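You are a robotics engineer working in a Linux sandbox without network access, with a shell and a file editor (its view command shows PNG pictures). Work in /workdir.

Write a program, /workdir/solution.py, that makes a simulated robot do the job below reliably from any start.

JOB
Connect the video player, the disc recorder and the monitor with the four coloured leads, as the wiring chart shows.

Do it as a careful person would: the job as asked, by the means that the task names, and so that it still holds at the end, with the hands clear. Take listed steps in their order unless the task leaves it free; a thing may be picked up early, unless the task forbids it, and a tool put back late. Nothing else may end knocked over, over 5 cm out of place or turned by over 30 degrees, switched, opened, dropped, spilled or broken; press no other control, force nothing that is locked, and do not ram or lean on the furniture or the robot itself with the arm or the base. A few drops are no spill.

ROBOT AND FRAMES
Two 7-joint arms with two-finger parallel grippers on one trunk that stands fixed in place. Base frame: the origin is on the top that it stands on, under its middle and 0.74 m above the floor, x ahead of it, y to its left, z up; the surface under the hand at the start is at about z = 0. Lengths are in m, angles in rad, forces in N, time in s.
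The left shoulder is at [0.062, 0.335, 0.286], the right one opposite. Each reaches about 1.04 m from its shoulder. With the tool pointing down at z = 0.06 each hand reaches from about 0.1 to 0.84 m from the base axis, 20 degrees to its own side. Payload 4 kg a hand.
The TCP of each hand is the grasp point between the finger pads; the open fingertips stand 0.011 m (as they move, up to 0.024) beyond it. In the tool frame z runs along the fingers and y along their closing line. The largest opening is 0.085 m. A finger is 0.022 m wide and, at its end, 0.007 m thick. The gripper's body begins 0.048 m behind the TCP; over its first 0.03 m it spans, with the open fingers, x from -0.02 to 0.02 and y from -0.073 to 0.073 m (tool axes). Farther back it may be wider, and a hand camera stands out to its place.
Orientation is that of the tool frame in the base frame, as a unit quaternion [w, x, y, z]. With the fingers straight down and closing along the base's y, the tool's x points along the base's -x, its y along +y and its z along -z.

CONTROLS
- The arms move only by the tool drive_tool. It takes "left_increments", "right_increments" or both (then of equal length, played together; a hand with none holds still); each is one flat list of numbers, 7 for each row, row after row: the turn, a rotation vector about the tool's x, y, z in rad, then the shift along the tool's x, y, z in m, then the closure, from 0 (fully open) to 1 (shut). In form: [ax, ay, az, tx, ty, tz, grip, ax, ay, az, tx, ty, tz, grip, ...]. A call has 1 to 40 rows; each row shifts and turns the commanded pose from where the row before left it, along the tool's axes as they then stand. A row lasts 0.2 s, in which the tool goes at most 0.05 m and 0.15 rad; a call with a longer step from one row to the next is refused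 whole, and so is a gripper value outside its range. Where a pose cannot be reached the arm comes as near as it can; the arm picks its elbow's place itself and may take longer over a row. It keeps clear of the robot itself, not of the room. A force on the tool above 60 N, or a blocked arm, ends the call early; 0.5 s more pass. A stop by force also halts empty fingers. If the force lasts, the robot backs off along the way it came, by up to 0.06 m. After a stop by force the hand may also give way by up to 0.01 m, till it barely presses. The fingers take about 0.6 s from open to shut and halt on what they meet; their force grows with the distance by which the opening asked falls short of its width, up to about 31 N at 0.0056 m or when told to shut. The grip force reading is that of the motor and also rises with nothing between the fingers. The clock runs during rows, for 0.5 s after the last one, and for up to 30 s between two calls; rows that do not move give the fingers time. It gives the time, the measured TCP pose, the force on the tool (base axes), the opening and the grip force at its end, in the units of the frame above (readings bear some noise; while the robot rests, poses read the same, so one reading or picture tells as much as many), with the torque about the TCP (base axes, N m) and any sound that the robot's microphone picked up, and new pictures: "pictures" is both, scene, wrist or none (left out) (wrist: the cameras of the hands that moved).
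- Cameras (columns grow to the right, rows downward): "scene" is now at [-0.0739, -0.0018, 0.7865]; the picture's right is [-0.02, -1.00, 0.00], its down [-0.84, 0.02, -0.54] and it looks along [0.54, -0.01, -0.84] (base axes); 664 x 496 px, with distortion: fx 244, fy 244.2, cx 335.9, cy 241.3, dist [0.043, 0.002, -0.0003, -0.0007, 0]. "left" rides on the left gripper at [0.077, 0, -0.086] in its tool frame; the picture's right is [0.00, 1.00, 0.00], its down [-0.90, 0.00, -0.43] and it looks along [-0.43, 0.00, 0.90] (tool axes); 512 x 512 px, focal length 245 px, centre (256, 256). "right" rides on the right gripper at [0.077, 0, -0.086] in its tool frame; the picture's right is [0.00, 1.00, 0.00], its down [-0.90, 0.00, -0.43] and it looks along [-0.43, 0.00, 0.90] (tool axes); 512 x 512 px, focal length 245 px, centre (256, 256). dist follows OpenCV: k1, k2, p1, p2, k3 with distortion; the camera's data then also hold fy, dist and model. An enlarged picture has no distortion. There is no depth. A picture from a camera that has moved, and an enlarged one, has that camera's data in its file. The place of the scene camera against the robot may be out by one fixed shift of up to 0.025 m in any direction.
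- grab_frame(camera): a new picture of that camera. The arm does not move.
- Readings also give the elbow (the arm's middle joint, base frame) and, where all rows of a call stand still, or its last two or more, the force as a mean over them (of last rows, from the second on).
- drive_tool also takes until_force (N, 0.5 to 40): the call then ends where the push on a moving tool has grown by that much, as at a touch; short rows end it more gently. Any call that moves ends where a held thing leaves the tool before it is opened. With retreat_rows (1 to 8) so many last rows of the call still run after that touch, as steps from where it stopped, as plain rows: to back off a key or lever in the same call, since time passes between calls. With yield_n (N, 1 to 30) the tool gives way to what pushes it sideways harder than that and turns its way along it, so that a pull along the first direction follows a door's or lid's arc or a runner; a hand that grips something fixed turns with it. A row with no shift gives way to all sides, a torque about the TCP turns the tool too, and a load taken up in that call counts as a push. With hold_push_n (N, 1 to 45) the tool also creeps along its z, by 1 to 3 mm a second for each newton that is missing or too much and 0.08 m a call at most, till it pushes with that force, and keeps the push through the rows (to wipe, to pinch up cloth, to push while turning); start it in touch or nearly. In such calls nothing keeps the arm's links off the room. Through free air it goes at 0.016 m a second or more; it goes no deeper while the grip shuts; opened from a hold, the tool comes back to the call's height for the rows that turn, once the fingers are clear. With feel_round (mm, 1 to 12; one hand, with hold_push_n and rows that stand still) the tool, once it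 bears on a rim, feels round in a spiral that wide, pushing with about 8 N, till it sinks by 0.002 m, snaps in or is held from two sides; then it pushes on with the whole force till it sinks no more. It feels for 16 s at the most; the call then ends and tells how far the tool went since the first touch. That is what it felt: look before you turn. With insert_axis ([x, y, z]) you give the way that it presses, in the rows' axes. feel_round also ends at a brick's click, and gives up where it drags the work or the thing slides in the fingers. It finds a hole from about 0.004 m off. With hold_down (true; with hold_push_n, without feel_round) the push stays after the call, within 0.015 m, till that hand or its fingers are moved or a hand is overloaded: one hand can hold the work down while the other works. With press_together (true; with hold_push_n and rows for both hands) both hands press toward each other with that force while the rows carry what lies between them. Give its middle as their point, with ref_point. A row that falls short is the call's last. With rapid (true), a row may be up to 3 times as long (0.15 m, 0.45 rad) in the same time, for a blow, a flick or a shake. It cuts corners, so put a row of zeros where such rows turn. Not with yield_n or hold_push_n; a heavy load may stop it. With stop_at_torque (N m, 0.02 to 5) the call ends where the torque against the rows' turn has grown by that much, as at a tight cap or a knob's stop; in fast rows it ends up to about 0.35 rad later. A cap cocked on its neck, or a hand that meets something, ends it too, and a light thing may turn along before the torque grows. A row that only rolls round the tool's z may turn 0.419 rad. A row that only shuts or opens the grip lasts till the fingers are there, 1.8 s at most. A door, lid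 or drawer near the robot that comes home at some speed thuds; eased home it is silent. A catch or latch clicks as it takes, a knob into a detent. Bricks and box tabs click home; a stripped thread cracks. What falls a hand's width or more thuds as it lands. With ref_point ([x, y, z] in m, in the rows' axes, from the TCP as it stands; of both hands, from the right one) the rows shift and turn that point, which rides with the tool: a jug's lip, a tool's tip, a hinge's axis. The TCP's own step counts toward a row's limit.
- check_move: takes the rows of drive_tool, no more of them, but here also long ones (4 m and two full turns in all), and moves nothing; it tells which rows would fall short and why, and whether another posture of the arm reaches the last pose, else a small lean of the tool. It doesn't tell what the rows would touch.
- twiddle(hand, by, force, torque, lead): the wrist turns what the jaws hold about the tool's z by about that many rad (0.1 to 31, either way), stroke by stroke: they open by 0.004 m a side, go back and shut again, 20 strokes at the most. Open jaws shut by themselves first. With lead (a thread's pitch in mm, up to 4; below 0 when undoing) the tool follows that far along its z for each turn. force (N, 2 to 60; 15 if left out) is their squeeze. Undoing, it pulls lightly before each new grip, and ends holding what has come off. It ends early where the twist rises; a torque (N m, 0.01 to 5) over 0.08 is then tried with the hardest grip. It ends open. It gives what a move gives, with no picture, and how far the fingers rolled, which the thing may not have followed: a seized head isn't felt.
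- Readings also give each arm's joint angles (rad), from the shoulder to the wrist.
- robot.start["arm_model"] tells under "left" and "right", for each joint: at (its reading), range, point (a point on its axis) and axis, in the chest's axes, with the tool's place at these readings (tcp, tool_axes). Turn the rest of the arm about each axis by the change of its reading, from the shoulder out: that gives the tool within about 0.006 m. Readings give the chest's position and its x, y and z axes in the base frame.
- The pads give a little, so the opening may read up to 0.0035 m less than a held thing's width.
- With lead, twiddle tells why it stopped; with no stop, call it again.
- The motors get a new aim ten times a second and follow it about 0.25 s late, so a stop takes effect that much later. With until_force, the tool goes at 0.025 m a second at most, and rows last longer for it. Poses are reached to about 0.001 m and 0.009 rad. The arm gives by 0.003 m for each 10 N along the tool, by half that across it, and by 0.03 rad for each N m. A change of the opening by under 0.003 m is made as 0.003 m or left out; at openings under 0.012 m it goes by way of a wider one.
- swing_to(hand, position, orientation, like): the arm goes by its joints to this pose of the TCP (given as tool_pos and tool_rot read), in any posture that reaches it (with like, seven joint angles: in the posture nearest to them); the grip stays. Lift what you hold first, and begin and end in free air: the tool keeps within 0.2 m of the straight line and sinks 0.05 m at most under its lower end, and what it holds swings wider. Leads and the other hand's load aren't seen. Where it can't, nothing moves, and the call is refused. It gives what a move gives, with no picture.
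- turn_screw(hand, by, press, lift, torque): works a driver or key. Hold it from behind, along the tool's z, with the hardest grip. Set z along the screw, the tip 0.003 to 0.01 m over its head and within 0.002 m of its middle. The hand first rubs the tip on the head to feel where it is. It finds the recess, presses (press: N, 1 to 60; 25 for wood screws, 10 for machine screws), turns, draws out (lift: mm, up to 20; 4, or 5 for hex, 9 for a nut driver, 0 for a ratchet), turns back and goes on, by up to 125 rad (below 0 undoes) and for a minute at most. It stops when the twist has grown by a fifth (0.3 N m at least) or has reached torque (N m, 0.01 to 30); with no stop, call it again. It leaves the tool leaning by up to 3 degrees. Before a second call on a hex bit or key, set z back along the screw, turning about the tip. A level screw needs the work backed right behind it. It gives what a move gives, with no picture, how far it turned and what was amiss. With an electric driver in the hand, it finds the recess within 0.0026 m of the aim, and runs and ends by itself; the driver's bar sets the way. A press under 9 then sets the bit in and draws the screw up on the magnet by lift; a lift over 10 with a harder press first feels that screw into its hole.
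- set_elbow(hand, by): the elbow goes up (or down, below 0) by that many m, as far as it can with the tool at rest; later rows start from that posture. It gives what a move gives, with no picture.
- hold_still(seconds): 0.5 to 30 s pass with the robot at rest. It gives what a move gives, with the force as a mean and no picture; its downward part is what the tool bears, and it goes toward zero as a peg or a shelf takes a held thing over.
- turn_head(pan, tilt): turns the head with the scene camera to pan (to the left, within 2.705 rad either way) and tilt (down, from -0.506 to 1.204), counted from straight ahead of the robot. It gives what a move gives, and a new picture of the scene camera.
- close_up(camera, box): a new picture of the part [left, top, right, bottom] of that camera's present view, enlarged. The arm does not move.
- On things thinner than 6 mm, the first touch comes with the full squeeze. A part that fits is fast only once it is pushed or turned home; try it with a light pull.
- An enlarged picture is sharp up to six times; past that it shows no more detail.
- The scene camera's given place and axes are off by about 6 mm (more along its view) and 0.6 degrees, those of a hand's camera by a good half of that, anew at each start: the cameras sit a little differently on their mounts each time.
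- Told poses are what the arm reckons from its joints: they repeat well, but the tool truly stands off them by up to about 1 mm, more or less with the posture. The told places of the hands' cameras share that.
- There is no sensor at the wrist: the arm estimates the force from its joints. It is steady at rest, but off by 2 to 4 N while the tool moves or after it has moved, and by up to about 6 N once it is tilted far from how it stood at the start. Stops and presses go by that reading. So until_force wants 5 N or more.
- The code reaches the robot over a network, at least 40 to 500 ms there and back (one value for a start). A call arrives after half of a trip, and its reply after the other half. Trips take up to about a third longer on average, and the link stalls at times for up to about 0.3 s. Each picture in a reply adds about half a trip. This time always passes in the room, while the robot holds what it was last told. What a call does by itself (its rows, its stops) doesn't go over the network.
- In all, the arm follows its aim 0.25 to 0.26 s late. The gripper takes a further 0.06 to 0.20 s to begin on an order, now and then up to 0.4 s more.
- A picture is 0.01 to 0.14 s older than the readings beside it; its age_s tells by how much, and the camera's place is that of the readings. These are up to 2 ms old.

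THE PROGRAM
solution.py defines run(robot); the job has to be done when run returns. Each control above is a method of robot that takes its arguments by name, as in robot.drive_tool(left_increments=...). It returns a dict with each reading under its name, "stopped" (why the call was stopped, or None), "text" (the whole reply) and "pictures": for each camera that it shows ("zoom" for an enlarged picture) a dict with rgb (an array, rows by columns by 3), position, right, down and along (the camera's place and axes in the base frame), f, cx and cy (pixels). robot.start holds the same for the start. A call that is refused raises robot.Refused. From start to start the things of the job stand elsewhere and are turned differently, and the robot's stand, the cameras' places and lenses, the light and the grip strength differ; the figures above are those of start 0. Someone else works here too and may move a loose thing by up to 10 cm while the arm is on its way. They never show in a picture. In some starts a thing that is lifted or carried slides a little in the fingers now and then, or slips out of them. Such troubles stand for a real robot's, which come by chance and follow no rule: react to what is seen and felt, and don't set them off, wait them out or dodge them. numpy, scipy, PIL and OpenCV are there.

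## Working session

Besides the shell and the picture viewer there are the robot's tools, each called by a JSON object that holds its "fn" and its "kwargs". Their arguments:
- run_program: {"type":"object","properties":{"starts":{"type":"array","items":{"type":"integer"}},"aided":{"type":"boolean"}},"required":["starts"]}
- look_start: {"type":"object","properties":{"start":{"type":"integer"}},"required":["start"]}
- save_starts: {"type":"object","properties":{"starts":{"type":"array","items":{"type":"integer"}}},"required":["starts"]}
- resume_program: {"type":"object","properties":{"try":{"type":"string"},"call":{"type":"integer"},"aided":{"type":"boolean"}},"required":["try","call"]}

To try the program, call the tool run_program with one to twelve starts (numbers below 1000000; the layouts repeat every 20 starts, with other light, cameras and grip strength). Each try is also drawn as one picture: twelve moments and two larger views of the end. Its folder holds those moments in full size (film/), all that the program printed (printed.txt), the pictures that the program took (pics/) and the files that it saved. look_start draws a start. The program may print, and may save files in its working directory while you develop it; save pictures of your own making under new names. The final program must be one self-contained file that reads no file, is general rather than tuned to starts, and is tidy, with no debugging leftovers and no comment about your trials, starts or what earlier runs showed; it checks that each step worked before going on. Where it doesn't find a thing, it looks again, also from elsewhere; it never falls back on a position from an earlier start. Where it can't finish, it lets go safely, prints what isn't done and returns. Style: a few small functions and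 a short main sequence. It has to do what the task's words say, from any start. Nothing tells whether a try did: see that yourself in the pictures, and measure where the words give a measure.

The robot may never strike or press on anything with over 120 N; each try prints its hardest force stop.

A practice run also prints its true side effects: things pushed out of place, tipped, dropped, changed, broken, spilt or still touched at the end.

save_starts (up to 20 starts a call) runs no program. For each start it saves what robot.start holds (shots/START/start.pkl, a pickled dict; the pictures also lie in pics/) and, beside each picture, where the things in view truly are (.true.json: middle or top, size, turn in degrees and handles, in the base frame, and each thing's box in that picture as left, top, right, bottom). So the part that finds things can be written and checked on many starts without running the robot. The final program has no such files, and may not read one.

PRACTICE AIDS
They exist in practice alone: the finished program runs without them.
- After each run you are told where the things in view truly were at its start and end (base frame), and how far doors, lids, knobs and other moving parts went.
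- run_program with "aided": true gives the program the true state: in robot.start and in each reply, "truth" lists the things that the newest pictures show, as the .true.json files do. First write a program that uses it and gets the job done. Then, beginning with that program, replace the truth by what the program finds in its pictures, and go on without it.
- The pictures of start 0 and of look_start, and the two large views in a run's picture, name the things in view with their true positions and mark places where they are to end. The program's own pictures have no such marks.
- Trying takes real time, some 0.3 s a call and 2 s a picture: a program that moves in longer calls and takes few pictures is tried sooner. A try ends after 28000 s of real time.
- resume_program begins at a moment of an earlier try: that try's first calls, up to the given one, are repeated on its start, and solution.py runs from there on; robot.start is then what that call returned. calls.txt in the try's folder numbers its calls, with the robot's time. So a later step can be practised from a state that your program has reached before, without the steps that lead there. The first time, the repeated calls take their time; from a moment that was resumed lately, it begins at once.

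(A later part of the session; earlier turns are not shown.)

{"fn": "run_program", "kwargs": {"starts": [0,1,3,5,6,8,9,10,11,13,14,15], "aided": true}}

```text
start 0: the program crashed; ended at 68 s after 34 calls; force stops 0; side effects: none; picture: runs/011_start0/film.png
truly, at the start (base frame, m): yellow lead middle [0.397, 0.128, 0.003]; yellow plug middle [0.379, 0.35, 0.006], turned 5.0 degrees; yellow plug middle [0.427, -0.092, 0.006], turned -169.0 degrees; white lead middle [0.407, -0.053, 0.004]; white plug middle [0.433, 0.152, 0.006], turned -162.0 degrees; white plug middle [0.356, -0.264, 0.006], turned 1.0 degrees; red lead middle [0.369, -0.023, 0.003]; red plug middle [0.372, 0.196, 0.006], turned -16.0 degrees; red plug middle [0.414, -0.24, 0.006], turned -169.0 degrees; blue lead middle [0.24, -0.124, 0.003]; blue plug middle [0.215, 0.098, 0.006], turned 7.0 degrees; blue plug middle [0.261, -0.346, 0.006], turned -175.0 degrees; disc recorder middle [0.585, -0.075, 0.055], turned -90.0 degrees; video monitor middle [0.585, -0.344, 0.117], turned -89.0 degrees; video player middle [0.585, 0.27, 0.05], turned -90.0 degrees
truly, at the end (base frame, m): yellow lead middle [0.397, 0.128, 0.003]; yellow plug middle [0.38, 0.35, 0.006], turned 6.0 degrees; yellow plug middle [0.428, -0.092, 0.006], turned -170.0 degrees; white lead middle [0.422, -0.048, 0.005]; white plug middle [0.43, 0.155, 0.006], turned -144.0 degrees; white plug middle [0.356, -0.258, 0.006], turned -11.0 degrees; red lead middle [0.369, -0.023, 0.003]; red plug middle [0.372, 0.196, 0.006], turned -14.0 degrees; red plug middle [0.414, -0.24, 0.006], turned -170.0 degrees; blue lead middle [0.24, -0.124, 0.003]; blue plug middle [0.215, 0.098, 0.006],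 turned 7.0 degrees; blue plug middle [0.261, -0.346, 0.006], turned -175.0 degrees; video player middle [0.585, 0.27, 0.05], turned -90.0 degrees; disc recorder middle [0.585, -0.075, 0.055], turned -90.0 degrees
Traceback (most recent call last):
  File "solution.py", line 1156, in run
    try: _run(r)
         ~~~~^^^
  File "solution.py", line 1111, in run
    if not bench.open_sockets() or not advance(bench):
                                       ~~~~~~~^^^^^^^
  File "solution.py", line 1099, in advance
    (connect if isinstance(step, Job) else pull_clear)(bench, step)
    ~~~~~~~~~~~~~~~~~~~~~~~~~~~~~~~~~~~~~~~~~~~~~~~~~~^^^^^^^^^^^^^
  File "solution.py", line 966, in pull_clear
    take(arm, poses[1], (0.0005, 0.02))
    ~~~~^^^^^^^^^^^^^^^^^^^^^^^^^^^^^^^
  File "solution.py", line 933, in take
    note("gripped", arm.reading("width"))
    ~~~~^^^^^^^^^^^^^^^^^^^^^^^^^^^^^^^^^
  File "solution.py", line 1131, in note
    _state['f'].write('%4d t=%5.1f ' % (r.n, r.t) + ' '.join(_fmt(x) for x in a) + '\n'); _state['f'].flush()
                                                    ~~~~~~~~^^^^^^^^^^^^^^^^^^^^
  File "solution.py", line 1131, in <genexpr>
    _state['f'].write('%4d t=%5.1f ' % (r.n, r.t) + ' '.join(_fmt(x) for x in a) + '\n'); _state['f'].flush()
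                                                             ~~~~^^^
  File "solution.py", line 1126, in _fmt
    if isinstance(x, (list, tuple, np.ndarray)): return '[' + ' '.join(_fmt(v) for v in x) + ']'
                                                                                        ^
TypeError: iteration over a 0-d array

start 1: the program crashed; ended at 56 s after 29 calls; force stops 0; side effects: none; picture: runs/011_start1/film.png
truly, at the start (base frame, m): yellow lead middle [0.413, 0.111, 0.003]; yellow plug middle [0.369, 0.327, 0.006], turned 17.0 degrees; yellow plug middle [0.424, -0.111, 0.006], turned -177.0 degrees; white lead middle [0.385, 0.015, 0.003]; white plug middle [0.371, 0.237, 0.006], turned 1.0 degrees; white plug middle [0.408, -0.205, 0.006], turned -175.0 degrees; red lead middle [0.3, 0.111, 0.003]; red plug middle [0.298, 0.333, 0.006], turned 1.0 degrees; red plug middle [0.298, -0.112, 0.006], turned 179.0 degrees; blue lead middle [0.199, -0.011, 0.003]; blue plug middle [0.189, 0.211, 0.006], turned 3.0 degrees; blue plug middle [0.204, -0.234, 0.006], turned -179.0 degrees; video player middle [0.552, 0.272, 0.05], turned -92.0 degrees; disc recorder middle [0.571, -0.076, 0.055], turned -92.0 degrees; video monitor middle [0.55, -0.351, 0.117], turned -91.0 degrees
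truly, at the end (base frame, m): yellow lead middle [0.413, 0.111, 0.003]; yellow plug middle [0.369, 0.327, 0.006], turned 17.0 degrees; yellow plug middle [0.424, -0.111, 0.006], turned -177.0 degrees; white lead middle [0.385, 0.015, 0.003]; white plug middle [0.371, 0.237, 0.006], turned 1.0 degrees; white plug middle [0.408, -0.205, 0.006], turned -175.0 degrees; red lead middle [0.3, 0.111, 0.003]; red plug middle [0.298, 0.333, 0.006], turned 2.0 degrees; red plug middle [0.298, -0.112, 0.006], turned 177.0 degrees; blue lead middle [0.199, -0.011, 0.003]; blue plug middle [0.189, 0.211, 0.006], turned 3.0 degrees; blue plug middle [0.204, -0.234, 0.006], turned -179.0 degrees; video player middle [0.552, 0.272, 0.05], turned -92.0 degrees; video monitor middle [0.55, -0.351, 0.117], turned -91.0 degrees
Traceback (most recent call last):
  File "solution.py", line 1156, in run
    try: _run(r)
         ~~~~^^^
  File "solution.py", line 1111, in run
    if not bench.open_sockets() or not advance(bench):
                                       ~~~~~~~^^^^^^^
  File "solution.py", line 1099, in advance
    (connect if isinstance(step, Job) else pull_clear)(bench, step)
    ~~~~~~~~~~~~~~~~~~~~~~~~~~~~~~~~~~~~~~~~~~~~~~~~~~^^^^^^^^^^^^^
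  File "solution.py", line 1073, in connect
    hold = pick_up(bench, job)
  File "solution.py", line 990, in pick_up
    take(arm, grasp, (0.0095, 0.0135))
    ~~~~^^^^^^^^^^^^^^^^^^^^^^^^^^^^^^
  File "solution.py", line 933, in take
    note("gripped", arm.reading("width"))
    ~~~~^^^^^^^^^^^^^^^^^^^^^^^^^^^^^^^^^
  File "solution.py", line 1131, in note
    _state['f'].write('%4d t=%5.1f ' % (r.n, r.t) + ' '.join(_fmt(x) for x in a) + '\n'); _state['f'].flush()
                                                    ~~~~~~~~^^^^^^^^^^^^^^^^^^^^
  File "solution.py", line 1131, in <genexpr>
    _state['f'].write('%4d t=%5.1f ' % (r.n, r.t) + ' '.join(_fmt(x) for x in a) + '\n'); _state['f'].flush()
                                                             ~~~~^^^
  File "solution.py", line 1126, in _fmt
    if isinstance(x, (list, tuple, np.ndarray)): return '[' + ' '.join(_fmt(v) for v in x) + ']'
                                                                                        ^
TypeError: iteration over a 0-d array

start 3: the program crashed; ended at 67 s after 28 calls; force stops 0; side effects: none; picture: runs/011_start3/film.png
truly, at the start (base frame, m): yellow lead middle [0.381, 0.233, 0.003]; yellow plug middle [0.397, 0.456, 0.006], turned -4.0 degrees; yellow plug middle [0.36, 0.011, 0.006], turned 175.0 degrees; white lead middle [0.279, 0.053, 0.003]; white plug middle [0.249, 0.273, 0.006], turned 8.0 degrees; white plug middle [0.305, -0.169, 0.006], turned -173.0 degrees; red lead middle [0.25, 0.137, 0.003]; red plug middle [0.214, 0.357, 0.006], turned 10.0 degrees; red plug middle [0.282, -0.084, 0.006], turned -172.0 degrees; blue lead middle [0.183, 0.006, 0.003]; blue plug middle [0.182, 0.229, 0.006], turned 0.0 degrees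; blue plug middle [0.18, -0.217, 0.006], turned 179.0 degrees; video player middle [0.568, 0.372, 0.05], turned -83.0 degrees; video monitor middle [0.504, -0.25, 0.117], turned -98.0 degrees; disc recorder middle [0.565, 0.026, 0.055], turned -88.0 degrees
truly, at the end (base frame, m): yellow lead middle [0.381, 0.233, 0.003]; yellow plug middle [0.397, 0.456, 0.006], turned -4.0 degrees; yellow plug middle [0.36, 0.011, 0.006], turned 175.0 degrees; white lead middle [0.279, 0.053, 0.003]; white plug middle [0.249, 0.273, 0.006], turned 8.0 degrees; white plug middle [0.305, -0.169, 0.006], turned -173.0 degrees; red lead middle [0.25, 0.137, 0.003]; red plug middle [0.214, 0.357, 0.006], turned 10.0 degrees; red plug middle [0.282, -0.083, 0.006], turned -173.0 degrees; blue lead middle [0.183, 0.006, 0.003]; blue plug middle [0.182, 0.229, 0.006], turned 0.0 degrees; blue plug middle [0.18, -0.217, 0.006], turned 179.0 degrees; video player middle [0.568, 0.372, 0.05], turned -83.0 degrees
Traceback (most recent call last):
  File "solution.py", line 1156, in run
    try: _run(r)
         ~~~~^^^
  File "solution.py", line 1111, in run
    if not bench.open_sockets() or not advance(bench):
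                                       ~~~~~~~^^^^^^^
  File "solution.py", line 1099, in advance
    (connect if isinstance(step, Job) else pull_clear)(bench, step)
    ~~~~~~~~~~~~~~~~~~~~~~~~~~~~~~~~~~~~~~~~~~~~~~~~~~^^^^^^^^^^^^^
  File "solution.py", line 1073, in connect
    hold = pick_up(bench, job)
  File "solution.py", line 990, in pick_up
    take(arm, grasp, (0.0095, 0.0135))
    ~~~~^^^^^^^^^^^^^^^^^^^^^^^^^^^^^^
  File "solution.py", line 933, in take
    note("gripped", arm.reading("width"))
    ~~~~^^^^^^^^^^^^^^^^^^^^^^^^^^^^^^^^^
  File "solution.py", line 1131, in note
    _state['f'].write('%4d t=%5.1f ' % (r.n, r.t) + ' '.join(_fmt(x) for x in a) + '\n'); _state['f'].flush()
                                                    ~~~~~~~~^^^^^^^^^^^^^^^^^^^^
  File "solution.py", line 1131, in <genexpr>
    _state['f'].write('%4d t=%5.1f ' % (r.n, r.t) + ' '.join(_fmt(x) for x in a) + '\n'); _state['f'].flush()
                                                             ~~~~^^^
  File "solution.py", line 1126, in _fmt
    if isinstance(x, (list, tuple, np.ndarray)): return '[' + ' '.join(_fmt(v) for v in x) + ']'
                                                                                        ^
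TypeError: iteration over a 0-d array

start 5: the program crashed; ended at 58 s after 30 calls; force stops 0; side effects: none; picture: runs/011_start5/film.png
truly, at the start (base frame, m): yellow lead middle [0.409, 0.029, 0.003]; yellow plug middle [0.393, 0.252, 0.006], turned 4.0 degrees; yellow plug middle [0.42, -0.194, 0.006], turned -177.0 degrees; white lead middle [0.369, 0.11, 0.003]; white plug middle [0.367, 0.333, 0.006], turned 0.0 degrees; white plug middle [0.366, -0.113, 0.006], turned 179.0 degrees; red lead middle [0.337, -0.055, 0.003]; red plug middle [0.299, 0.164, 0.006], turned 10.0 degrees; red plug middle [0.372, -0.276, 0.006], turned -172.0 degrees; blue lead middle [0.213, 0.093, 0.003]; blue plug middle [0.206, 0.316, 0.006], turned 2.0 degrees; blue plug middle [0.217, -0.13, 0.006], turned -179.0 degrees; video monitor middle [0.584, -0.339, 0.117], turned -90.0 degrees; video player middle [0.559, 0.279, 0.05], turned -87.0 degrees; disc recorder middle [0.585, -0.075, 0.055], turned -90.0 degrees
truly, at the end (base frame, m): yellow lead middle [0.414, 0.03, 0.003]; yellow plug middle [0.374, 0.247, 0.006], turned 25.0 degrees; yellow plug middle [0.42, -0.192, 0.006], turned -179.0 degrees; white lead middle [0.366, 0.11, 0.003]; white plug middle [0.368, 0.333, 0.006], turned -3.0 degrees; white plug middle [0.367, -0.113, 0.006], turned 178.0 degrees; red lead middle [0.337, -0.055, 0.003]; red plug middle [0.299, 0.164, 0.006], turned 10.0 degrees; red plug middle [0.372, -0.276, 0.006], turned -172.0 degrees; blue lead middle [0.213, 0.093, 0.003]; blue plug middle [0.206, 0.316, 0.006], turned 2.0 degrees; blue plug middle [0.217, -0.13, 0.006], turned -179.0 degrees; video player middle [0.559, 0.279, 0.05], turned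 -87.0 degrees; disc recorder middle [0.585, -0.075, 0.055], turned -90.0 degrees
Traceback (most recent call last):
  File "solution.py", line 1156, in run
    try: _run(r)
         ~~~~^^^
  File "solution.py", line 1111, in run
    if not bench.open_sockets() or not advance(bench):
                                       ~~~~~~~^^^^^^^
  File "solution.py", line 1099, in advance
    (connect if isinstance(step, Job) else pull_clear)(bench, step)
    ~~~~~~~~~~~~~~~~~~~~~~~~~~~~~~~~~~~~~~~~~~~~~~~~~~^^^^^^^^^^^^^
  File "solution.py", line 966, in pull_clear
    take(arm, poses[1], (0.0005, 0.02))
    ~~~~^^^^^^^^^^^^^^^^^^^^^^^^^^^^^^^
  File "solution.py", line 933, in take
    note("gripped", arm.reading("width"))
    ~~~~^^^^^^^^^^^^^^^^^^^^^^^^^^^^^^^^^
  File "solution.py", line 1131, in note
    _state['f'].write('%4d t=%5.1f ' % (r.n, r.t) + ' '.join(_fmt(x) for x in a) + '\n'); _state['f'].flush()
                                                    ~~~~~~~~^^^^^^^^^^^^^^^^^^^^
  File "solution.py", line 1131, in <genexpr>
    _state['f'].write('%4d t=%5.1f ' % (r.n, r.t) + ' '.join(_fmt(x) for x in a) + '\n'); _state['f'].flush()
                                                             ~~~~^^^
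  File "solution.py", line 1126, in _fmt
    if isinstance(x, (list, tuple, np.ndarray)): return '[' + ' '.join(_fmt(v) for v in x) + ']'
                                                                                        ^
TypeError: iteration over a 0-d array

start 6: the program crashed; ended at 58 s after 29 calls; force stops 0; side effects: none; picture: runs/011_start6/film.png
truly, at the start (base frame, m): yellow lead middle [0.355, 0.061, 0.003]; yellow plug middle [0.391, 0.281, 0.006], turned -9.0 degrees; yellow plug middle [0.32, -0.16, 0.006], turned 174.0 degrees; white lead middle [0.4, 0.104, 0.003]; white plug middle [0.437, 0.323, 0.006], turned -10.0 degrees; white plug middle [0.358, -0.116, 0.006], turned 169.0 degrees; red lead middle [0.299, -0.003, 0.003]; red plug middle [0.317, 0.219, 0.006], turned -2.0 degrees; red plug middle [0.272, -0.225, 0.006], turned 173.0 degrees; blue lead middle [0.268, -0.026, 0.003]; blue plug middle [0.207, 0.188, 0.006], turned 16.0 degrees; blue plug middle [0.327, -0.24, 0.006], turned -162.0 degrees; video monitor middle [0.578, -0.338, 0.117], turned -91.0 degrees; disc recorder middle [0.569, -0.078, 0.055], turned -90.0 degrees; video player middle [0.582, 0.263, 0.05], turned -92.0 degrees
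truly, at the end (base frame, m): yellow lead middle [0.355, 0.061, 0.003]; yellow plug middle [0.391, 0.281, 0.006], turned -9.0 degrees; yellow plug middle [0.32, -0.16, 0.006], turned 174.0 degrees; white lead middle [0.4, 0.104, 0.003]; white plug middle [0.437, 0.323, 0.006], turned -10.0 degrees; white plug middle [0.358, -0.116, 0.006], turned 169.0 degrees; red lead middle [0.299, -0.003, 0.003]; red plug middle [0.317, 0.219, 0.006], turned -3.0 degrees; red plug middle [0.272, -0.225, 0.006], turned 172.0 degrees; blue lead middle [0.268, -0.026, 0.003]; blue plug middle [0.207, 0.188, 0.006], turned 16.0 degrees; blue plug middle [0.327, -0.24, 0.006], turned -162.0 degrees; video player middle [0.582, 0.263, 0.05], turned -92.0 degrees; disc recorder middle [0.569, -0.078, 0.055], turned -90.0 degrees; video monitor middle [0.578, -0.338, 0.117], turned -91.0 degrees
Traceback (most recent call last):
  File "solution.py", line 1156, in run
    try: _run(r)
         ~~~~^^^
  File "solution.py", line 1111, in run
    if not bench.open_sockets() or not advance(bench):
                                       ~~~~~~~^^^^^^^
  File "solution.py", line 1099, in advance
    (connect if isinstance(step, Job) else pull_clear)(bench, step)
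    ~~~~~~~~~~~~~~~~~~~~~~~~~~~~~~~~~~~~~~~~~~~~~~~~~~^^^^^^^^^^^^^
  File "solution.py", line 1073, in connect
    hold = pick_up(bench, job)
  File "solution.py", line 990, in pick_up
    take(arm, grasp, (0.0095, 0.0135))
    ~~~~^^^^^^^^^^^^^^^^^^^^^^^^^^^^^^
  File "solution.py", line 933, in take
    note("gripped", arm.reading("width"))
    ~~~~^^^^^^^^^^^^^^^^^^^^^^^^^^^^^^^^^
  File "solution.py", line 1131, in note
    _state['f'].write('%4d t=%5.1f ' % (r.n, r.t) + ' '.join(_fmt(x) for x in a) + '\n'); _state['f'].flush()
                                                    ~~~~~~~~^^^^^^^^^^^^^^^^^^^^
  File "solution.py", line 1131, in <genexpr>
    _state['f'].write('%4d t=%5.1f ' % (r.n, r.t) + ' '.join(_fmt(x) for x in a) + '\n'); _state['f'].flush()
                                                             ~~~~^^^
  File "solution.py", line 1126, in _fmt
    if isinstance(x, (list, tuple, np.ndarray)): return '[' + ' '.join(_fmt(v) for v in x) + ']'
                                                                                        ^
TypeError: iteration over a 0-d array

start 8: the program crashed; ended at 56 s after 31 calls; force stops 0; side effects: none; picture: runs/011_start8/film.png
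truly, at the start (base frame, m): yellow lead middle [0.373, 0.23, 0.003]; yellow plug middle [0.351, 0.452, 0.006], turned 6.0 degrees; yellow plug middle [0.389, 0.008, 0.006], turned -176.0 degrees; white lead middle [0.235, 0.047, 0.004]; white plug middle [0.269, 0.267, 0.006], turned -5.0 degrees; white plug middle [0.195, -0.172, 0.006], turned 170.0 degrees; red lead middle [0.247, 0.117, 0.003]; red plug middle [0.245, 0.34, 0.006], turned 1.0 degrees; red plug middle [0.25, -0.106, 0.006], turned 179.0 degrees; blue lead middle [0.151, 0.053, 0.003]; blue plug middle [0.188, 0.273, 0.006], turned -9.0 degrees; blue plug middle [0.111, -0.166, 0.006], turned 169.0 degrees; video player middle [0.539, 0.311, 0.05], turned -90.0 degrees; disc recorder middle [0.53, -0.028, 0.055], turned -92.0 degrees; video monitor middle [0.463, -0.323, 0.117], turned -114.0 degrees
truly, at the end (base frame, m): yellow lead middle [0.373, 0.23, 0.003]; yellow plug middle [0.351, 0.452, 0.006], turned 6.0 degrees; yellow plug middle [0.389, 0.008, 0.006], turned -176.0 degrees; white lead middle [0.235, 0.047, 0.004]; white plug middle [0.27, 0.267, 0.006], turned -4.0 degrees; white plug middle [0.196, -0.172, 0.006], turned 169.0 degrees; red lead middle [0.248, 0.117, 0.003]; red plug middle [0.246, 0.34, 0.006], turned 1.0 degrees; red plug middle [0.25, -0.106, 0.006], turned 179.0 degrees; blue lead middle [0.151, 0.053, 0.003]; blue plug middle [0.188, 0.273, 0.006], turned -9.0 degrees; blue plug middle [0.111, -0.166, 0.006], turned 169.0 degrees; video player middle [0.539, 0.311, 0.05], turned -90.0 degrees; disc recorder middle [0.53, -0.028, 0.055], turned -92.0 degrees
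Traceback (most recent call last):
  File "solution.py", line 1156, in run
    try: _run(r)
         ~~~~^^^
  File "solution.py", line 1111, in run
    if not bench.open_sockets() or not advance(bench):
                                       ~~~~~~~^^^^^^^
  File "solution.py", line 1099, in advance
    (connect if isinstance(step, Job) else pull_clear)(bench, step)
    ~~~~~~~~~~~~~~~~~~~~~~~~~~~~~~~~~~~~~~~~~~~~~~~~~~^^^^^^^^^^^^^
  File "solution.py", line 1073, in connect
    hold = pick_up(bench, job)
  File "solution.py", line 990, in pick_up
    take(arm, grasp, (0.0095, 0.0135))
    ~~~~^^^^^^^^^^^^^^^^^^^^^^^^^^^^^^
  File "solution.py", line 933, in take
    note("gripped", arm.reading("width"))
    ~~~~^^^^^^^^^^^^^^^^^^^^^^^^^^^^^^^^^
  File "solution.py", line 1131, in note
    _state['f'].write('%4d t=%5.1f ' % (r.n, r.t) + ' '.join(_fmt(x) for x in a) + '\n'); _state['f'].flush()
                                                    ~~~~~~~~^^^^^^^^^^^^^^^^^^^^
  File "solution.py", line 1131, in <genexpr>
    _state['f'].write('%4d t=%5.1f ' % (r.n, r.t) + ' '.join(_fmt(x) for x in a) + '\n'); _state['f'].flush()
                                                             ~~~~^^^
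  File "solution.py", line 1126, in _fmt
    if isinstance(x, (list, tuple, np.ndarray)): return '[' + ' '.join(_fmt(v) for v in x) + ']'
                                                                                        ^
TypeError: iteration over a 0-d array

start 9: the program crashed; ended at 66 s after 32 calls; force stops 0; side effects: none; picture: runs/011_start9/film.png
truly, at the start (base frame, m): yellow lead middle [0.365, 0.193, 0.003]; yellow plug middle [0.386, 0.415, 0.006], turned -5.0 degrees; yellow plug middle [0.341, -0.028, 0.006], turned 174.0 degrees; white lead middle [0.289, 0.211, 0.003]; white plug middle [0.288, 0.434, 0.006], turned 0.0 degrees; white plug middle [0.286, -0.012, 0.006], turned 179.0 degrees; red lead middle [0.168, 0.047, 0.003]; red plug middle [0.208, 0.265, 0.006], turned -6.0 degrees; red plug middle [0.121, -0.171, 0.006], turned 168.0 degrees; blue lead middle [0.165, 0.174, 0.003]; blue plug middle [0.146, 0.395, 0.006], turned 5.0 degrees; blue plug middle [0.184, -0.048, 0.006], turned -172.0 degrees; disc recorder middle [0.526, 0.017, 0.055], turned -92.0 degrees; video monitor middle [0.509, -0.257, 0.117], turned -98.0 degrees; video player middle [0.535, 0.37, 0.05], turned -90.0 degrees
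truly, at the end (base frame, m): yellow lead middle [0.354, 0.205, 0.003]; yellow plug middle [0.393, 0.42, 0.006], turned -28.0 degrees; yellow plug middle [0.343, -0.015, 0.006], turned 170.0 degrees; white lead middle [0.289, 0.211, 0.003]; white plug middle [0.288, 0.434, 0.006], turned 0.0 degrees; white plug middle [0.286, -0.012, 0.006], turned 179.0 degrees; red lead middle [0.168, 0.047, 0.003]; red plug middle [0.208, 0.265, 0.006], turned -6.0 degrees; red plug middle [0.121, -0.171, 0.006], turned 168.0 degrees; blue lead middle [0.165, 0.174, 0.003]; blue plug middle [0.146, 0.395, 0.006], turned 5.0 degrees; blue plug middle [0.184, -0.048, 0.006], turned -172.0 degrees; video player middle [0.535, 0.37, 0.05], turned -90.0 degrees; disc recorder middle [0.526, 0.017, 0.055], turned -92.0 degrees
Traceback (most recent call last):
  File "solution.py", line 1156, in run
    try: _run(r)
         ~~~~^^^
  File "solution.py", line 1111, in run
    if not bench.open_sockets() or not advance(bench):
                                       ~~~~~~~^^^^^^^
  File "solution.py", line 1099, in advance
    (connect if isinstance(step, Job) else pull_clear)(bench, step)
    ~~~~~~~~~~~~~~~~~~~~~~~~~~~~~~~~~~~~~~~~~~~~~~~~~~^^^^^^^^^^^^^
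  File "solution.py", line 966, in pull_clear
    take(arm, poses[1], (0.0005, 0.02))
    ~~~~^^^^^^^^^^^^^^^^^^^^^^^^^^^^^^^
  File "solution.py", line 933, in take
    note("gripped", arm.reading("width"))
    ~~~~^^^^^^^^^^^^^^^^^^^^^^^^^^^^^^^^^
  File "solution.py", line 1131, in note
    _state['f'].write('%4d t=%5.1f ' % (r.n, r.t) + ' '.join(_fmt(x) for x in a) + '\n'); _state['f'].flush()
                                                    ~~~~~~~~^^^^^^^^^^^^^^^^^^^^
  File "solution.py", line 1131, in <genexpr>
    _state['f'].write('%4d t=%5.1f ' % (r.n, r.t) + ' '.join(_fmt(x) for x in a) + '\n'); _state['f'].flush()
                                                             ~~~~^^^
  File "solution.py", line 1126, in _fmt
    if isinstance(x, (list, tuple, np.ndarray)): return '[' + ' '.join(_fmt(v) for v in x) + ']'
                                                                                        ^
TypeError: iteration over a 0-d array

start 10: the program crashed; ended at 69 s after 30 calls; force stops 0; side effects: none; picture: runs/011_start10/film.png
truly, at the start (base frame, m): yellow lead middle [0.391, 0.114, 0.003]; yellow plug middle [0.37, 0.336, 0.006], turned 4.0 degrees; yellow plug middle [0.41, -0.108, 0.006], turned -175.0 degrees; white lead middle [0.401, 0.005, 0.003]; white plug middle [0.425, 0.227, 0.006], turned -6.0 degrees; white plug middle [0.372, -0.216, 0.006], turned 172.0 degrees; red lead middle [0.26, 0.054, 0.003]; red plug middle [0.223, 0.274, 0.006], turned 10.0 degrees; red plug middle [0.293, -0.166, 0.006], turned -172.0 degrees; blue lead middle [0.193, -0.161, 0.003]; blue plug middle [0.189, 0.062, 0.006], turned 1.0 degrees; blue plug middle [0.192, -0.384, 0.006], turned 180.0 degrees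; disc recorder middle [0.567, -0.083, 0.055], turned -89.0 degrees; video monitor middle [0.571, -0.353, 0.117], turned -96.0 degrees; video player middle [0.587, 0.266, 0.05], turned -89.0 degrees
truly, at the end (base frame, m): yellow lead middle [0.391, 0.114, 0.003]; yellow plug middle [0.37, 0.336, 0.006], turned 4.0 degrees; yellow plug middle [0.41, -0.108, 0.006], turned -175.0 degrees; white lead middle [0.401, 0.005, 0.003]; white plug middle [0.425, 0.227, 0.006], turned -6.0 degrees; white plug middle [0.372, -0.216, 0.006], turned 172.0 degrees; red lead middle [0.26, 0.054, 0.003]; red plug middle [0.222, 0.274, 0.006], turned 12.0 degrees; red plug middle [0.294, -0.166, 0.006], turned -174.0 degrees; blue lead middle [0.193, -0.161, 0.003]; blue plug middle [0.189, 0.062, 0.006], turned 1.0 degrees; video player middle [0.587, 0.266, 0.05], turned -89.0 degrees
Traceback (most recent call last):
  File "solution.py", line 1156, in run
    try: _run(r)
         ~~~~^^^
  File "solution.py", line 1111, in run
    if not bench.open_sockets() or not advance(bench):
                                       ~~~~~~~^^^^^^^
  File "solution.py", line 1099, in advance
    (connect if isinstance(step, Job) else pull_clear)(bench, step)
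    ~~~~~~~~~~~~~~~~~~~~~~~~~~~~~~~~~~~~~~~~~~~~~~~~~~^^^^^^^^^^^^^
  File "solution.py", line 1073, in connect
    hold = pick_up(bench, job)
  File "solution.py", line 990, in pick_up
    take(arm, grasp, (0.0095, 0.0135))
    ~~~~^^^^^^^^^^^^^^^^^^^^^^^^^^^^^^
  File "solution.py", line 933, in take
    note("gripped", arm.reading("width"))
    ~~~~^^^^^^^^^^^^^^^^^^^^^^^^^^^^^^^^^
  File "solution.py", line 1131, in note
    _state['f'].write('%4d t=%5.1f ' % (r.n, r.t) + ' '.join(_fmt(x) for x in a) + '\n'); _state['f'].flush()
                                                    ~~~~~~~~^^^^^^^^^^^^^^^^^^^^
  File "solution.py", line 1131, in <genexpr>
    _state['f'].write('%4d t=%5.1f ' % (r.n, r.t) + ' '.join(_fmt(x) for x in a) + '\n'); _state['f'].flush()
                                                             ~~~~^^^
  File "solution.py", line 1126, in _fmt
    if isinstance(x, (list, tuple, np.ndarray)): return '[' + ' '.join(_fmt(v) for v in x) + ']'
                                                                                        ^
TypeError: iteration over a 0-d array

start 11: the program crashed; ended at 54 s after 29 calls; force stops 0; side effects: none; picture: runs/011_start11/film.png
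truly, at the start (base frame, m): yellow lead middle [0.406, 0.099, 0.003]; yellow plug middle [0.403, 0.322, 0.006], turned 1.0 degrees; yellow plug middle [0.405, -0.124, 0.006], turned 180.0 degrees; white lead middle [0.33, 0.041, 0.003]; white plug middle [0.359, 0.262, 0.006], turned -7.0 degrees; white plug middle [0.297, -0.179, 0.006], turned 171.0 degrees; red lead middle [0.287, 0.148, 0.003]; red plug middle [0.296, 0.371, 0.006], turned -2.0 degrees; red plug middle [0.273, -0.074, 0.006], turned 173.0 degrees; blue lead middle [0.27, -0.073, 0.003]; blue plug middle [0.254, 0.149, 0.006], turned 4.0 degrees; blue plug middle [0.281, -0.296, 0.006], turned -177.0 degrees; video player middle [0.553, 0.272, 0.05], turned -86.0 degrees; disc recorder middle [0.563, -0.073, 0.055], turned -89.0 degrees; video monitor middle [0.507, -0.375, 0.117], turned -120.0 degrees
truly, at the end (base frame, m): yellow lead middle [0.403, 0.099, 0.003]; yellow plug middle [0.403, 0.32, 0.006], turned 5.0 degrees; yellow plug middle [0.406, -0.123, 0.006], turned -174.0 degrees; white lead middle [0.33, 0.041, 0.003]; white plug middle [0.359, 0.262, 0.006], turned -7.0 degrees; white plug middle [0.297, -0.179, 0.006], turned 171.0 degrees; red lead middle [0.287, 0.148, 0.003]; red plug middle [0.296, 0.371, 0.006], turned -2.0 degrees; red plug middle [0.273, -0.074, 0.006], turned 173.0 degrees; blue lead middle [0.27, -0.073, 0.003]; blue plug middle [0.254, 0.149, 0.006], turned 4.0 degrees; blue plug middle [0.281, -0.296, 0.006], turned -177.0 degrees; video player middle [0.553, 0.272, 0.05], turned -86.0 degrees; disc recorder middle [0.563, -0.073, 0.055], turned -89.0 degrees; video monitor middle [0.507, -0.375, 0.117], turned -120.0 degrees
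Traceback (most recent call last):
  File "solution.py", line 1156, in run
    try: _run(r)
         ~~~~^^^
  File "solution.py", line 1111, in run
    if not bench.open_sockets() or not advance(bench):
                                       ~~~~~~~^^^^^^^
  File "solution.py", line 1099, in advance
    (connect if isinstance(step, Job) else pull_clear)(bench, step)
    ~~~~~~~~~~~~~~~~~~~~~~~~~~~~~~~~~~~~~~~~~~~~~~~~~~^^^^^^^^^^^^^
  File "solution.py", line 966, in pull_clear
    take(arm, poses[1], (0.0005, 0.02))
    ~~~~^^^^^^^^^^^^^^^^^^^^^^^^^^^^^^^
  File "solution.py", line 933, in take
    note("gripped", arm.reading("width"))
    ~~~~^^^^^^^^^^^^^^^^^^^^^^^^^^^^^^^^^
  File "solution.py", line 1131, in note
    _state['f'].write('%4d t=%5.1f ' % (r.n, r.t) + ' '.join(_fmt(x) for x in a) + '\n'); _state['f'].flush()
                                                    ~~~~~~~~^^^^^^^^^^^^^^^^^^^^
  File "solution.py", line 1131, in <genexpr>
    _state['f'].write('%4d t=%5.1f ' % (r.n, r.t) + ' '.join(_fmt(x) for x in a) + '\n'); _state['f'].flush()
                                                             ~~~~^^^
  File "solution.py", line 1126, in _fmt
    if isinstance(x, (list, tuple, np.ndarray)): return '[' + ' '.join(_fmt(v) for v in x) + ']'
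                                                                                        ^
TypeError: iteration over a 0-d array

start 13: the program crashed; ended at 53 s after 29 calls; force stops 0; side effects: none; picture: runs/011_start13/film.png
truly, at the start (base frame, m): yellow lead middle [0.302, 0.054, 0.003]; yellow plug middle [0.292, 0.276, 0.006], turned 2.0 degrees; yellow plug middle [0.307, -0.169, 0.006], turned -179.0 degrees; white lead middle [0.253, 0.059, 0.003]; white plug middle [0.237, 0.281, 0.006], turned 4.0 degrees; white plug middle [0.266, -0.164, 0.006], turned -177.0 degrees; red lead middle [0.155, -0.004, 0.003]; red plug middle [0.118, 0.216, 0.006], turned 11.0 degrees; red plug middle [0.189, -0.224, 0.006], turned -172.0 degrees; blue lead middle [0.14, -0.211, 0.003]; blue plug middle [0.159, 0.011, 0.006], turned -174.0 degrees; video monitor middle [0.426, -0.453, 0.117], turned -96.0 degrees; disc recorder middle [0.468, -0.18, 0.055], turned -90.0 degrees; video player middle [0.459, 0.177, 0.05], turned -82.0 degrees
truly, at the end (base frame, m): yellow lead middle [0.302, 0.054, 0.003]; yellow plug middle [0.292, 0.276, 0.006], turned 2.0 degrees; yellow plug middle [0.307, -0.169, 0.006], turned -179.0 degrees; white lead middle [0.254, 0.059, 0.003]; white plug middle [0.238, 0.281, 0.006], turned 6.0 degrees; white plug middle [0.266, -0.164, 0.006], turned -178.0 degrees; red lead middle [0.155, -0.004, 0.003]; red plug middle [0.118, 0.216, 0.006], turned 11.0 degrees; blue lead middle [0.14, -0.211, 0.003]; blue plug middle [0.159, 0.011, 0.006], turned -174.0 degrees; video player middle [0.459, 0.177, 0.05], turned -82.0 degrees
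Traceback (most recent call last):
  File "solution.py", line 1156, in run
    try: _run(r)
         ~~~~^^^
  File "solution.py", line 1111, in run
    if not bench.open_sockets() or not advance(bench):
                                       ~~~~~~~^^^^^^^
  File "solution.py", line 1099, in advance
    (connect if isinstance(step, Job) else pull_clear)(bench, step)
    ~~~~~~~~~~~~~~~~~~~~~~~~~~~~~~~~~~~~~~~~~~~~~~~~~~^^^^^^^^^^^^^
  File "solution.py", line 1073, in connect
    hold = pick_up(bench, job)
  File "solution.py", line 990, in pick_up
    take(arm, grasp, (0.0095, 0.0135))
    ~~~~^^^^^^^^^^^^^^^^^^^^^^^^^^^^^^
  File "solution.py", line 933, in take
    note("gripped", arm.reading("width"))
    ~~~~^^^^^^^^^^^^^^^^^^^^^^^^^^^^^^^^^
  File "solution.py", line 1131, in note
    _state['f'].write('%4d t=%5.1f ' % (r.n, r.t) + ' '.join(_fmt(x) for x in a) + '\n'); _state['f'].flush()
                                                    ~~~~~~~~^^^^^^^^^^^^^^^^^^^^
  File "solution.py", line 1131, in <genexpr>
    _state['f'].write('%4d t=%5.1f ' % (r.n, r.t) + ' '.join(_fmt(x) for x in a) + '\n'); _state['f'].flush()
                                                             ~~~~^^^
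  File "solution.py", line 1126, in _fmt
    if isinstance(x, (list, tuple, np.ndarray)): return '[' + ' '.join(_fmt(v) for v in x) + ']'
                                                                                        ^
TypeError: iteration over a 0-d array

start 14: the program crashed; ended at 56 s after 29 calls; force stops 0; side effects: none; picture: runs/011_start14/film.png
truly, at the start (base frame, m): yellow lead middle [0.389, -0.024, 0.003]; yellow plug middle [0.398, 0.199, 0.006], turned -2.0 degrees; yellow plug middle [0.375, -0.247, 0.006], turned 176.0 degrees; white lead middle [0.276, -0.118, 0.003]; white plug middle [0.263, 0.105, 0.006], turned 4.0 degrees; white plug middle [0.286, -0.341, 0.006], turned -178.0 degrees; red lead middle [0.22, -0.039, 0.003]; red plug middle [0.263, 0.179, 0.006], turned -11.0 degrees; red plug middle [0.174, -0.258, 0.006], turned 167.0 degrees; blue lead middle [0.176, -0.125, 0.003]; blue plug middle [0.213, 0.095, 0.006], turned -10.0 degrees; blue plug middle [0.134, -0.344, 0.006], turned 169.0 degrees; video monitor middle [0.558, -0.397, 0.117], turned -99.0 degrees; disc recorder middle [0.584, -0.116, 0.055], turned -91.0 degrees; video player middle [0.584, 0.226, 0.05], turned -91.0 degrees
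truly, at the end (base frame, m): yellow lead middle [0.389, -0.024, 0.003]; yellow plug middle [0.398, 0.199, 0.006], turned -2.0 degrees; yellow plug middle [0.375, -0.247, 0.006], turned 176.0 degrees; white lead middle [0.276, -0.118, 0.003]; white plug middle [0.263, 0.105, 0.006], turned 4.0 degrees; white plug middle [0.286, -0.341, 0.006], turned -178.0 degrees; red lead middle [0.22, -0.039, 0.003]; red plug middle [0.264, 0.179, 0.006], turned -9.0 degrees; red plug middle [0.174, -0.258, 0.006], turned 167.0 degrees; blue lead middle [0.176, -0.125, 0.003]; blue plug middle [0.213, 0.095, 0.006], turned -10.0 degrees; blue plug middle [0.134, -0.344, 0.006], turned 169.0 degrees; video player middle [0.584, 0.226, 0.05], turned -91.0 degrees; video monitor middle [0.558, -0.397, 0.117], turned -99.0 degrees; disc recorder middle [0.584, -0.116, 0.055], turned -91.0 degrees
Traceback (most recent call last):
  File "solution.py", line 1156, in run
    try: _run(r)
         ~~~~^^^
  File "solution.py", line 1111, in run
    if not bench.open_sockets() or not advance(bench):
                                       ~~~~~~~^^^^^^^
  File "solution.py", line 1099, in advance
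    (connect if isinstance(step, Job) else pull_clear)(bench, step)
    ~~~~~~~~~~~~~~~~~~~~~~~~~~~~~~~~~~~~~~~~~~~~~~~~~~^^^^^^^^^^^^^
  File "solution.py", line 1073, in connect
    hold = pick_up(bench, job)
  File "solution.py", line 990, in pick_up
    take(arm, grasp, (0.0095, 0.0135))
    ~~~~^^^^^^^^^^^^^^^^^^^^^^^^^^^^^^
  File "solution.py", line 933, in take
    note("gripped", arm.reading("width"))
    ~~~~^^^^^^^^^^^^^^^^^^^^^^^^^^^^^^^^^
  File "solution.py", line 1131, in note
    _state['f'].write('%4d t=%5.1f ' % (r.n, r.t) + ' '.join(_fmt(x) for x in a) + '\n'); _state['f'].flush()
                                                    ~~~~~~~~^^^^^^^^^^^^^^^^^^^^
  File "solution.py", line 1131, in <genexpr>
    _state['f'].write('%4d t=%5.1f ' % (r.n, r.t) + ' '.join(_fmt(x) for x in a) + '\n'); _state['f'].flush()
                                                             ~~~~^^^
  File "solution.py", line 1126, in _fmt
    if isinstance(x, (list, tuple, np.ndarray)): return '[' + ' '.join(_fmt(v) for v in x) + ']'
                                                                                        ^
TypeError: iteration over a 0-d array

start 15: the program crashed; ended at 59 s after 29 calls; force stops 0; side effects: none; picture: runs/011_start15/film.png
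truly, at the start (base frame, m): yellow lead middle [0.354, -0.072, 0.003]; yellow plug middle [0.386, 0.149, 0.006], turned -10.0 degrees; yellow plug middle [0.307, -0.29, 0.006], turned 163.0 degrees; white lead middle [0.331, 0.014, 0.003]; white plug middle [0.348, 0.236, 0.006], turned -3.0 degrees; white plug middle [0.294, -0.206, 0.006], turned 167.0 degrees; red lead middle [0.242, -0.096, 0.003]; red plug middle [0.281, 0.123, 0.006], turned -13.0 degrees; red plug middle [0.181, -0.308, 0.006], turned 156.0 degrees; blue lead middle [0.205, -0.173, 0.003]; blue plug middle [0.213, 0.047, 0.006], turned -15.0 degrees; blue plug middle [0.203, -0.392, 0.006], turned 168.0 degrees; video player middle [0.563, 0.172, 0.05], turned -91.0 degrees; video monitor middle [0.585, -0.445, 0.117], turned -90.0 degrees; disc recorder middle [0.56, -0.18, 0.055], turned -93.0 degrees; leaflet middle [0.834, -0.1, 0.133], turned 90.0 degrees
truly, at the end (base frame, m): yellow lead middle [0.354, -0.072, 0.003]; yellow plug middle [0.386, 0.149, 0.006], turned -10.0 degrees; yellow plug middle [0.307, -0.29, 0.006], turned 163.0 degrees; white lead middle [0.331, 0.014, 0.003]; white plug middle [0.348, 0.236, 0.006], turned -3.0 degrees; white plug middle [0.294, -0.206, 0.006], turned 167.0 degrees; red lead middle [0.242, -0.096, 0.003]; red plug middle [0.281, 0.123, 0.006], turned -11.0 degrees; red plug middle [0.181, -0.309, 0.006], turned 154.0 degrees; blue lead middle [0.205, -0.173, 0.003]; blue plug middle [0.212, 0.047, 0.006], turned -15.0 degrees; blue plug middle [0.203, -0.392, 0.006], turned 168.0 degrees; video player middle [0.563, 0.172, 0.05], turned -91.0 degrees; disc recorder middle [0.56, -0.18, 0.055], turned -93.0 degrees; video monitor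 middle [0.585, -0.445, 0.117], turned -90.0 degrees
Traceback (most recent call last):
  File "solution.py", line 1156, in run
    try: _run(r)
         ~~~~^^^
  File "solution.py", line 1111, in run
    if not bench.open_sockets() or not advance(bench):
                                       ~~~~~~~^^^^^^^
  File "solution.py", line 1099, in advance
    (connect if isinstance(step, Job) else pull_clear)(bench, step)
    ~~~~~~~~~~~~~~~~~~~~~~~~~~~~~~~~~~~~~~~~~~~~~~~~~~^^^^^^^^^^^^^
  File "solution.py", line 1073, in connect
    hold = pick_up(bench, job)
  File "solution.py", line 990, in pick_up
    take(arm, grasp, (0.0095, 0.0135))
    ~~~~^^^^^^^^^^^^^^^^^^^^^^^^^^^^^^
  File "solution.py", line 933, in take
    note("gripped", arm.reading("width"))
    ~~~~^^^^^^^^^^^^^^^^^^^^^^^^^^^^^^^^^
  File "solution.py", line 1131, in note
    _state['f'].write('%4d t=%5.1f ' % (r.n, r.t) + ' '.join(_fmt(x) for x in a) + '\n'); _state['f'].flush()
                                                    ~~~~~~~~^^^^^^^^^^^^^^^^^^^^
  File "solution.py", line 1131, in <genexpr>
    _state['f'].write('%4d t=%5.1f ' % (r.n, r.t) + ' '.join(_fmt(x) for x in a) + '\n'); _state['f'].flush()
                                                             ~~~~^^^
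  File "solution.py", line 1126, in _fmt
    if isinstance(x, (list, tuple, np.ndarray)): return '[' + ' '.join(_fmt(v) for v in x) + ']'
                                                                                        ^
TypeError: iteration over a 0-d array
```

```bash
cd /workdir && cat build.sh && cat tmp/rec.py && wc -l src/*.py
```

```text
#!/bin/bash
cd /workdir; cat src/[a-z]_*.py tmp/rec.py > solution.py; python -m pyflakes solution.py 2>/dev/null; python -c "import solution"


# ---- development recorder ----
import pickle as _pk, time as _time
_run = run
_state = {}
def _fmt(x):
    if isinstance(x, dict): return '{' + ' '.join(f'{k}:{_fmt(v)}' for k, v in x.items()) + '}'
    if isinstance(x, (list, tuple, np.ndarray)): return '[' + ' '.join(_fmt(v) for v in x) + ']'
    if isinstance(x, (float, np.floating)): return ('%.4f' % x) if abs(x) < 0.1 else ('%.3f' % x if abs(x) < 10 else '%.0f' % x)
    return str(x)
def note(*a, **k):
    r = _state['rec']
    _state['f'].write('%4d t=%5.1f ' % (r.n, r.t) + ' '.join(_fmt(x) for x in a) + '\n'); _state['f'].flush()
    r.log.append(('note', dict(args=[str(x) if isinstance(x, Exception) else x for x in a], **{q: (tuple(v) if isinstance(v, Pose) else v) for q, v in k.items()}), {'pictures': {}}))
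_print = print
def print(*a):
    note('PRINT', *a); _print(*[str(x)[:110] for x in a])
class _Rec:
    def __init__(s, robot):
        s._r = robot; s.start = robot.start; s.Refused = robot.Refused; s.log = []; s.n = 0; s.t = 0
    def __getattr__(s, name):
        f = getattr(s._r, name)
        def g(**kw):
            s.n += 1
            try:
                rep = f(**kw)
            except s.Refused as e:
                note('   [refused]', name, str(e)[:300]); raise
            s.t = rep.get('time_s', s.t)
            r = dict(rep); r.pop('text', None); r['n'] = s.n
            r['pictures'] = {k: {**v, 'rgb': cv2.imencode('.png', v['rgb'])[1]} for k, v in (rep.get('pictures') or {}).items()}
            s.log.append((name, kw, r))
            if rep.get('stopped') or rep.get('heard'): note('   [%s]' % name, str(rep.get('stopped'))[:150], '| heard', rep.get('heard'))
            return rep
        return g
def run(robot):
    r = _state['rec'] = _Rec(robot); _state['f'] = open('notes.txt', 'w'); t = _time.time()
    try: _run(r)
    finally:
        note('END real %.0f s, cpu %.0f s' % (_time.time() - t, _time.process_time()))
        _pk.dump((robot.start, r.log), open('log.pkl', 'wb'))
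  132 src/a_head.py
  147 src/b_vision.py
  135 src/c_leads.py
  104 src/d_arm.py
   69 src/e_plan.py
  151 src/f_bench.py
  171 src/g_choose.py
  208 src/h_work.py
 1117 total
```

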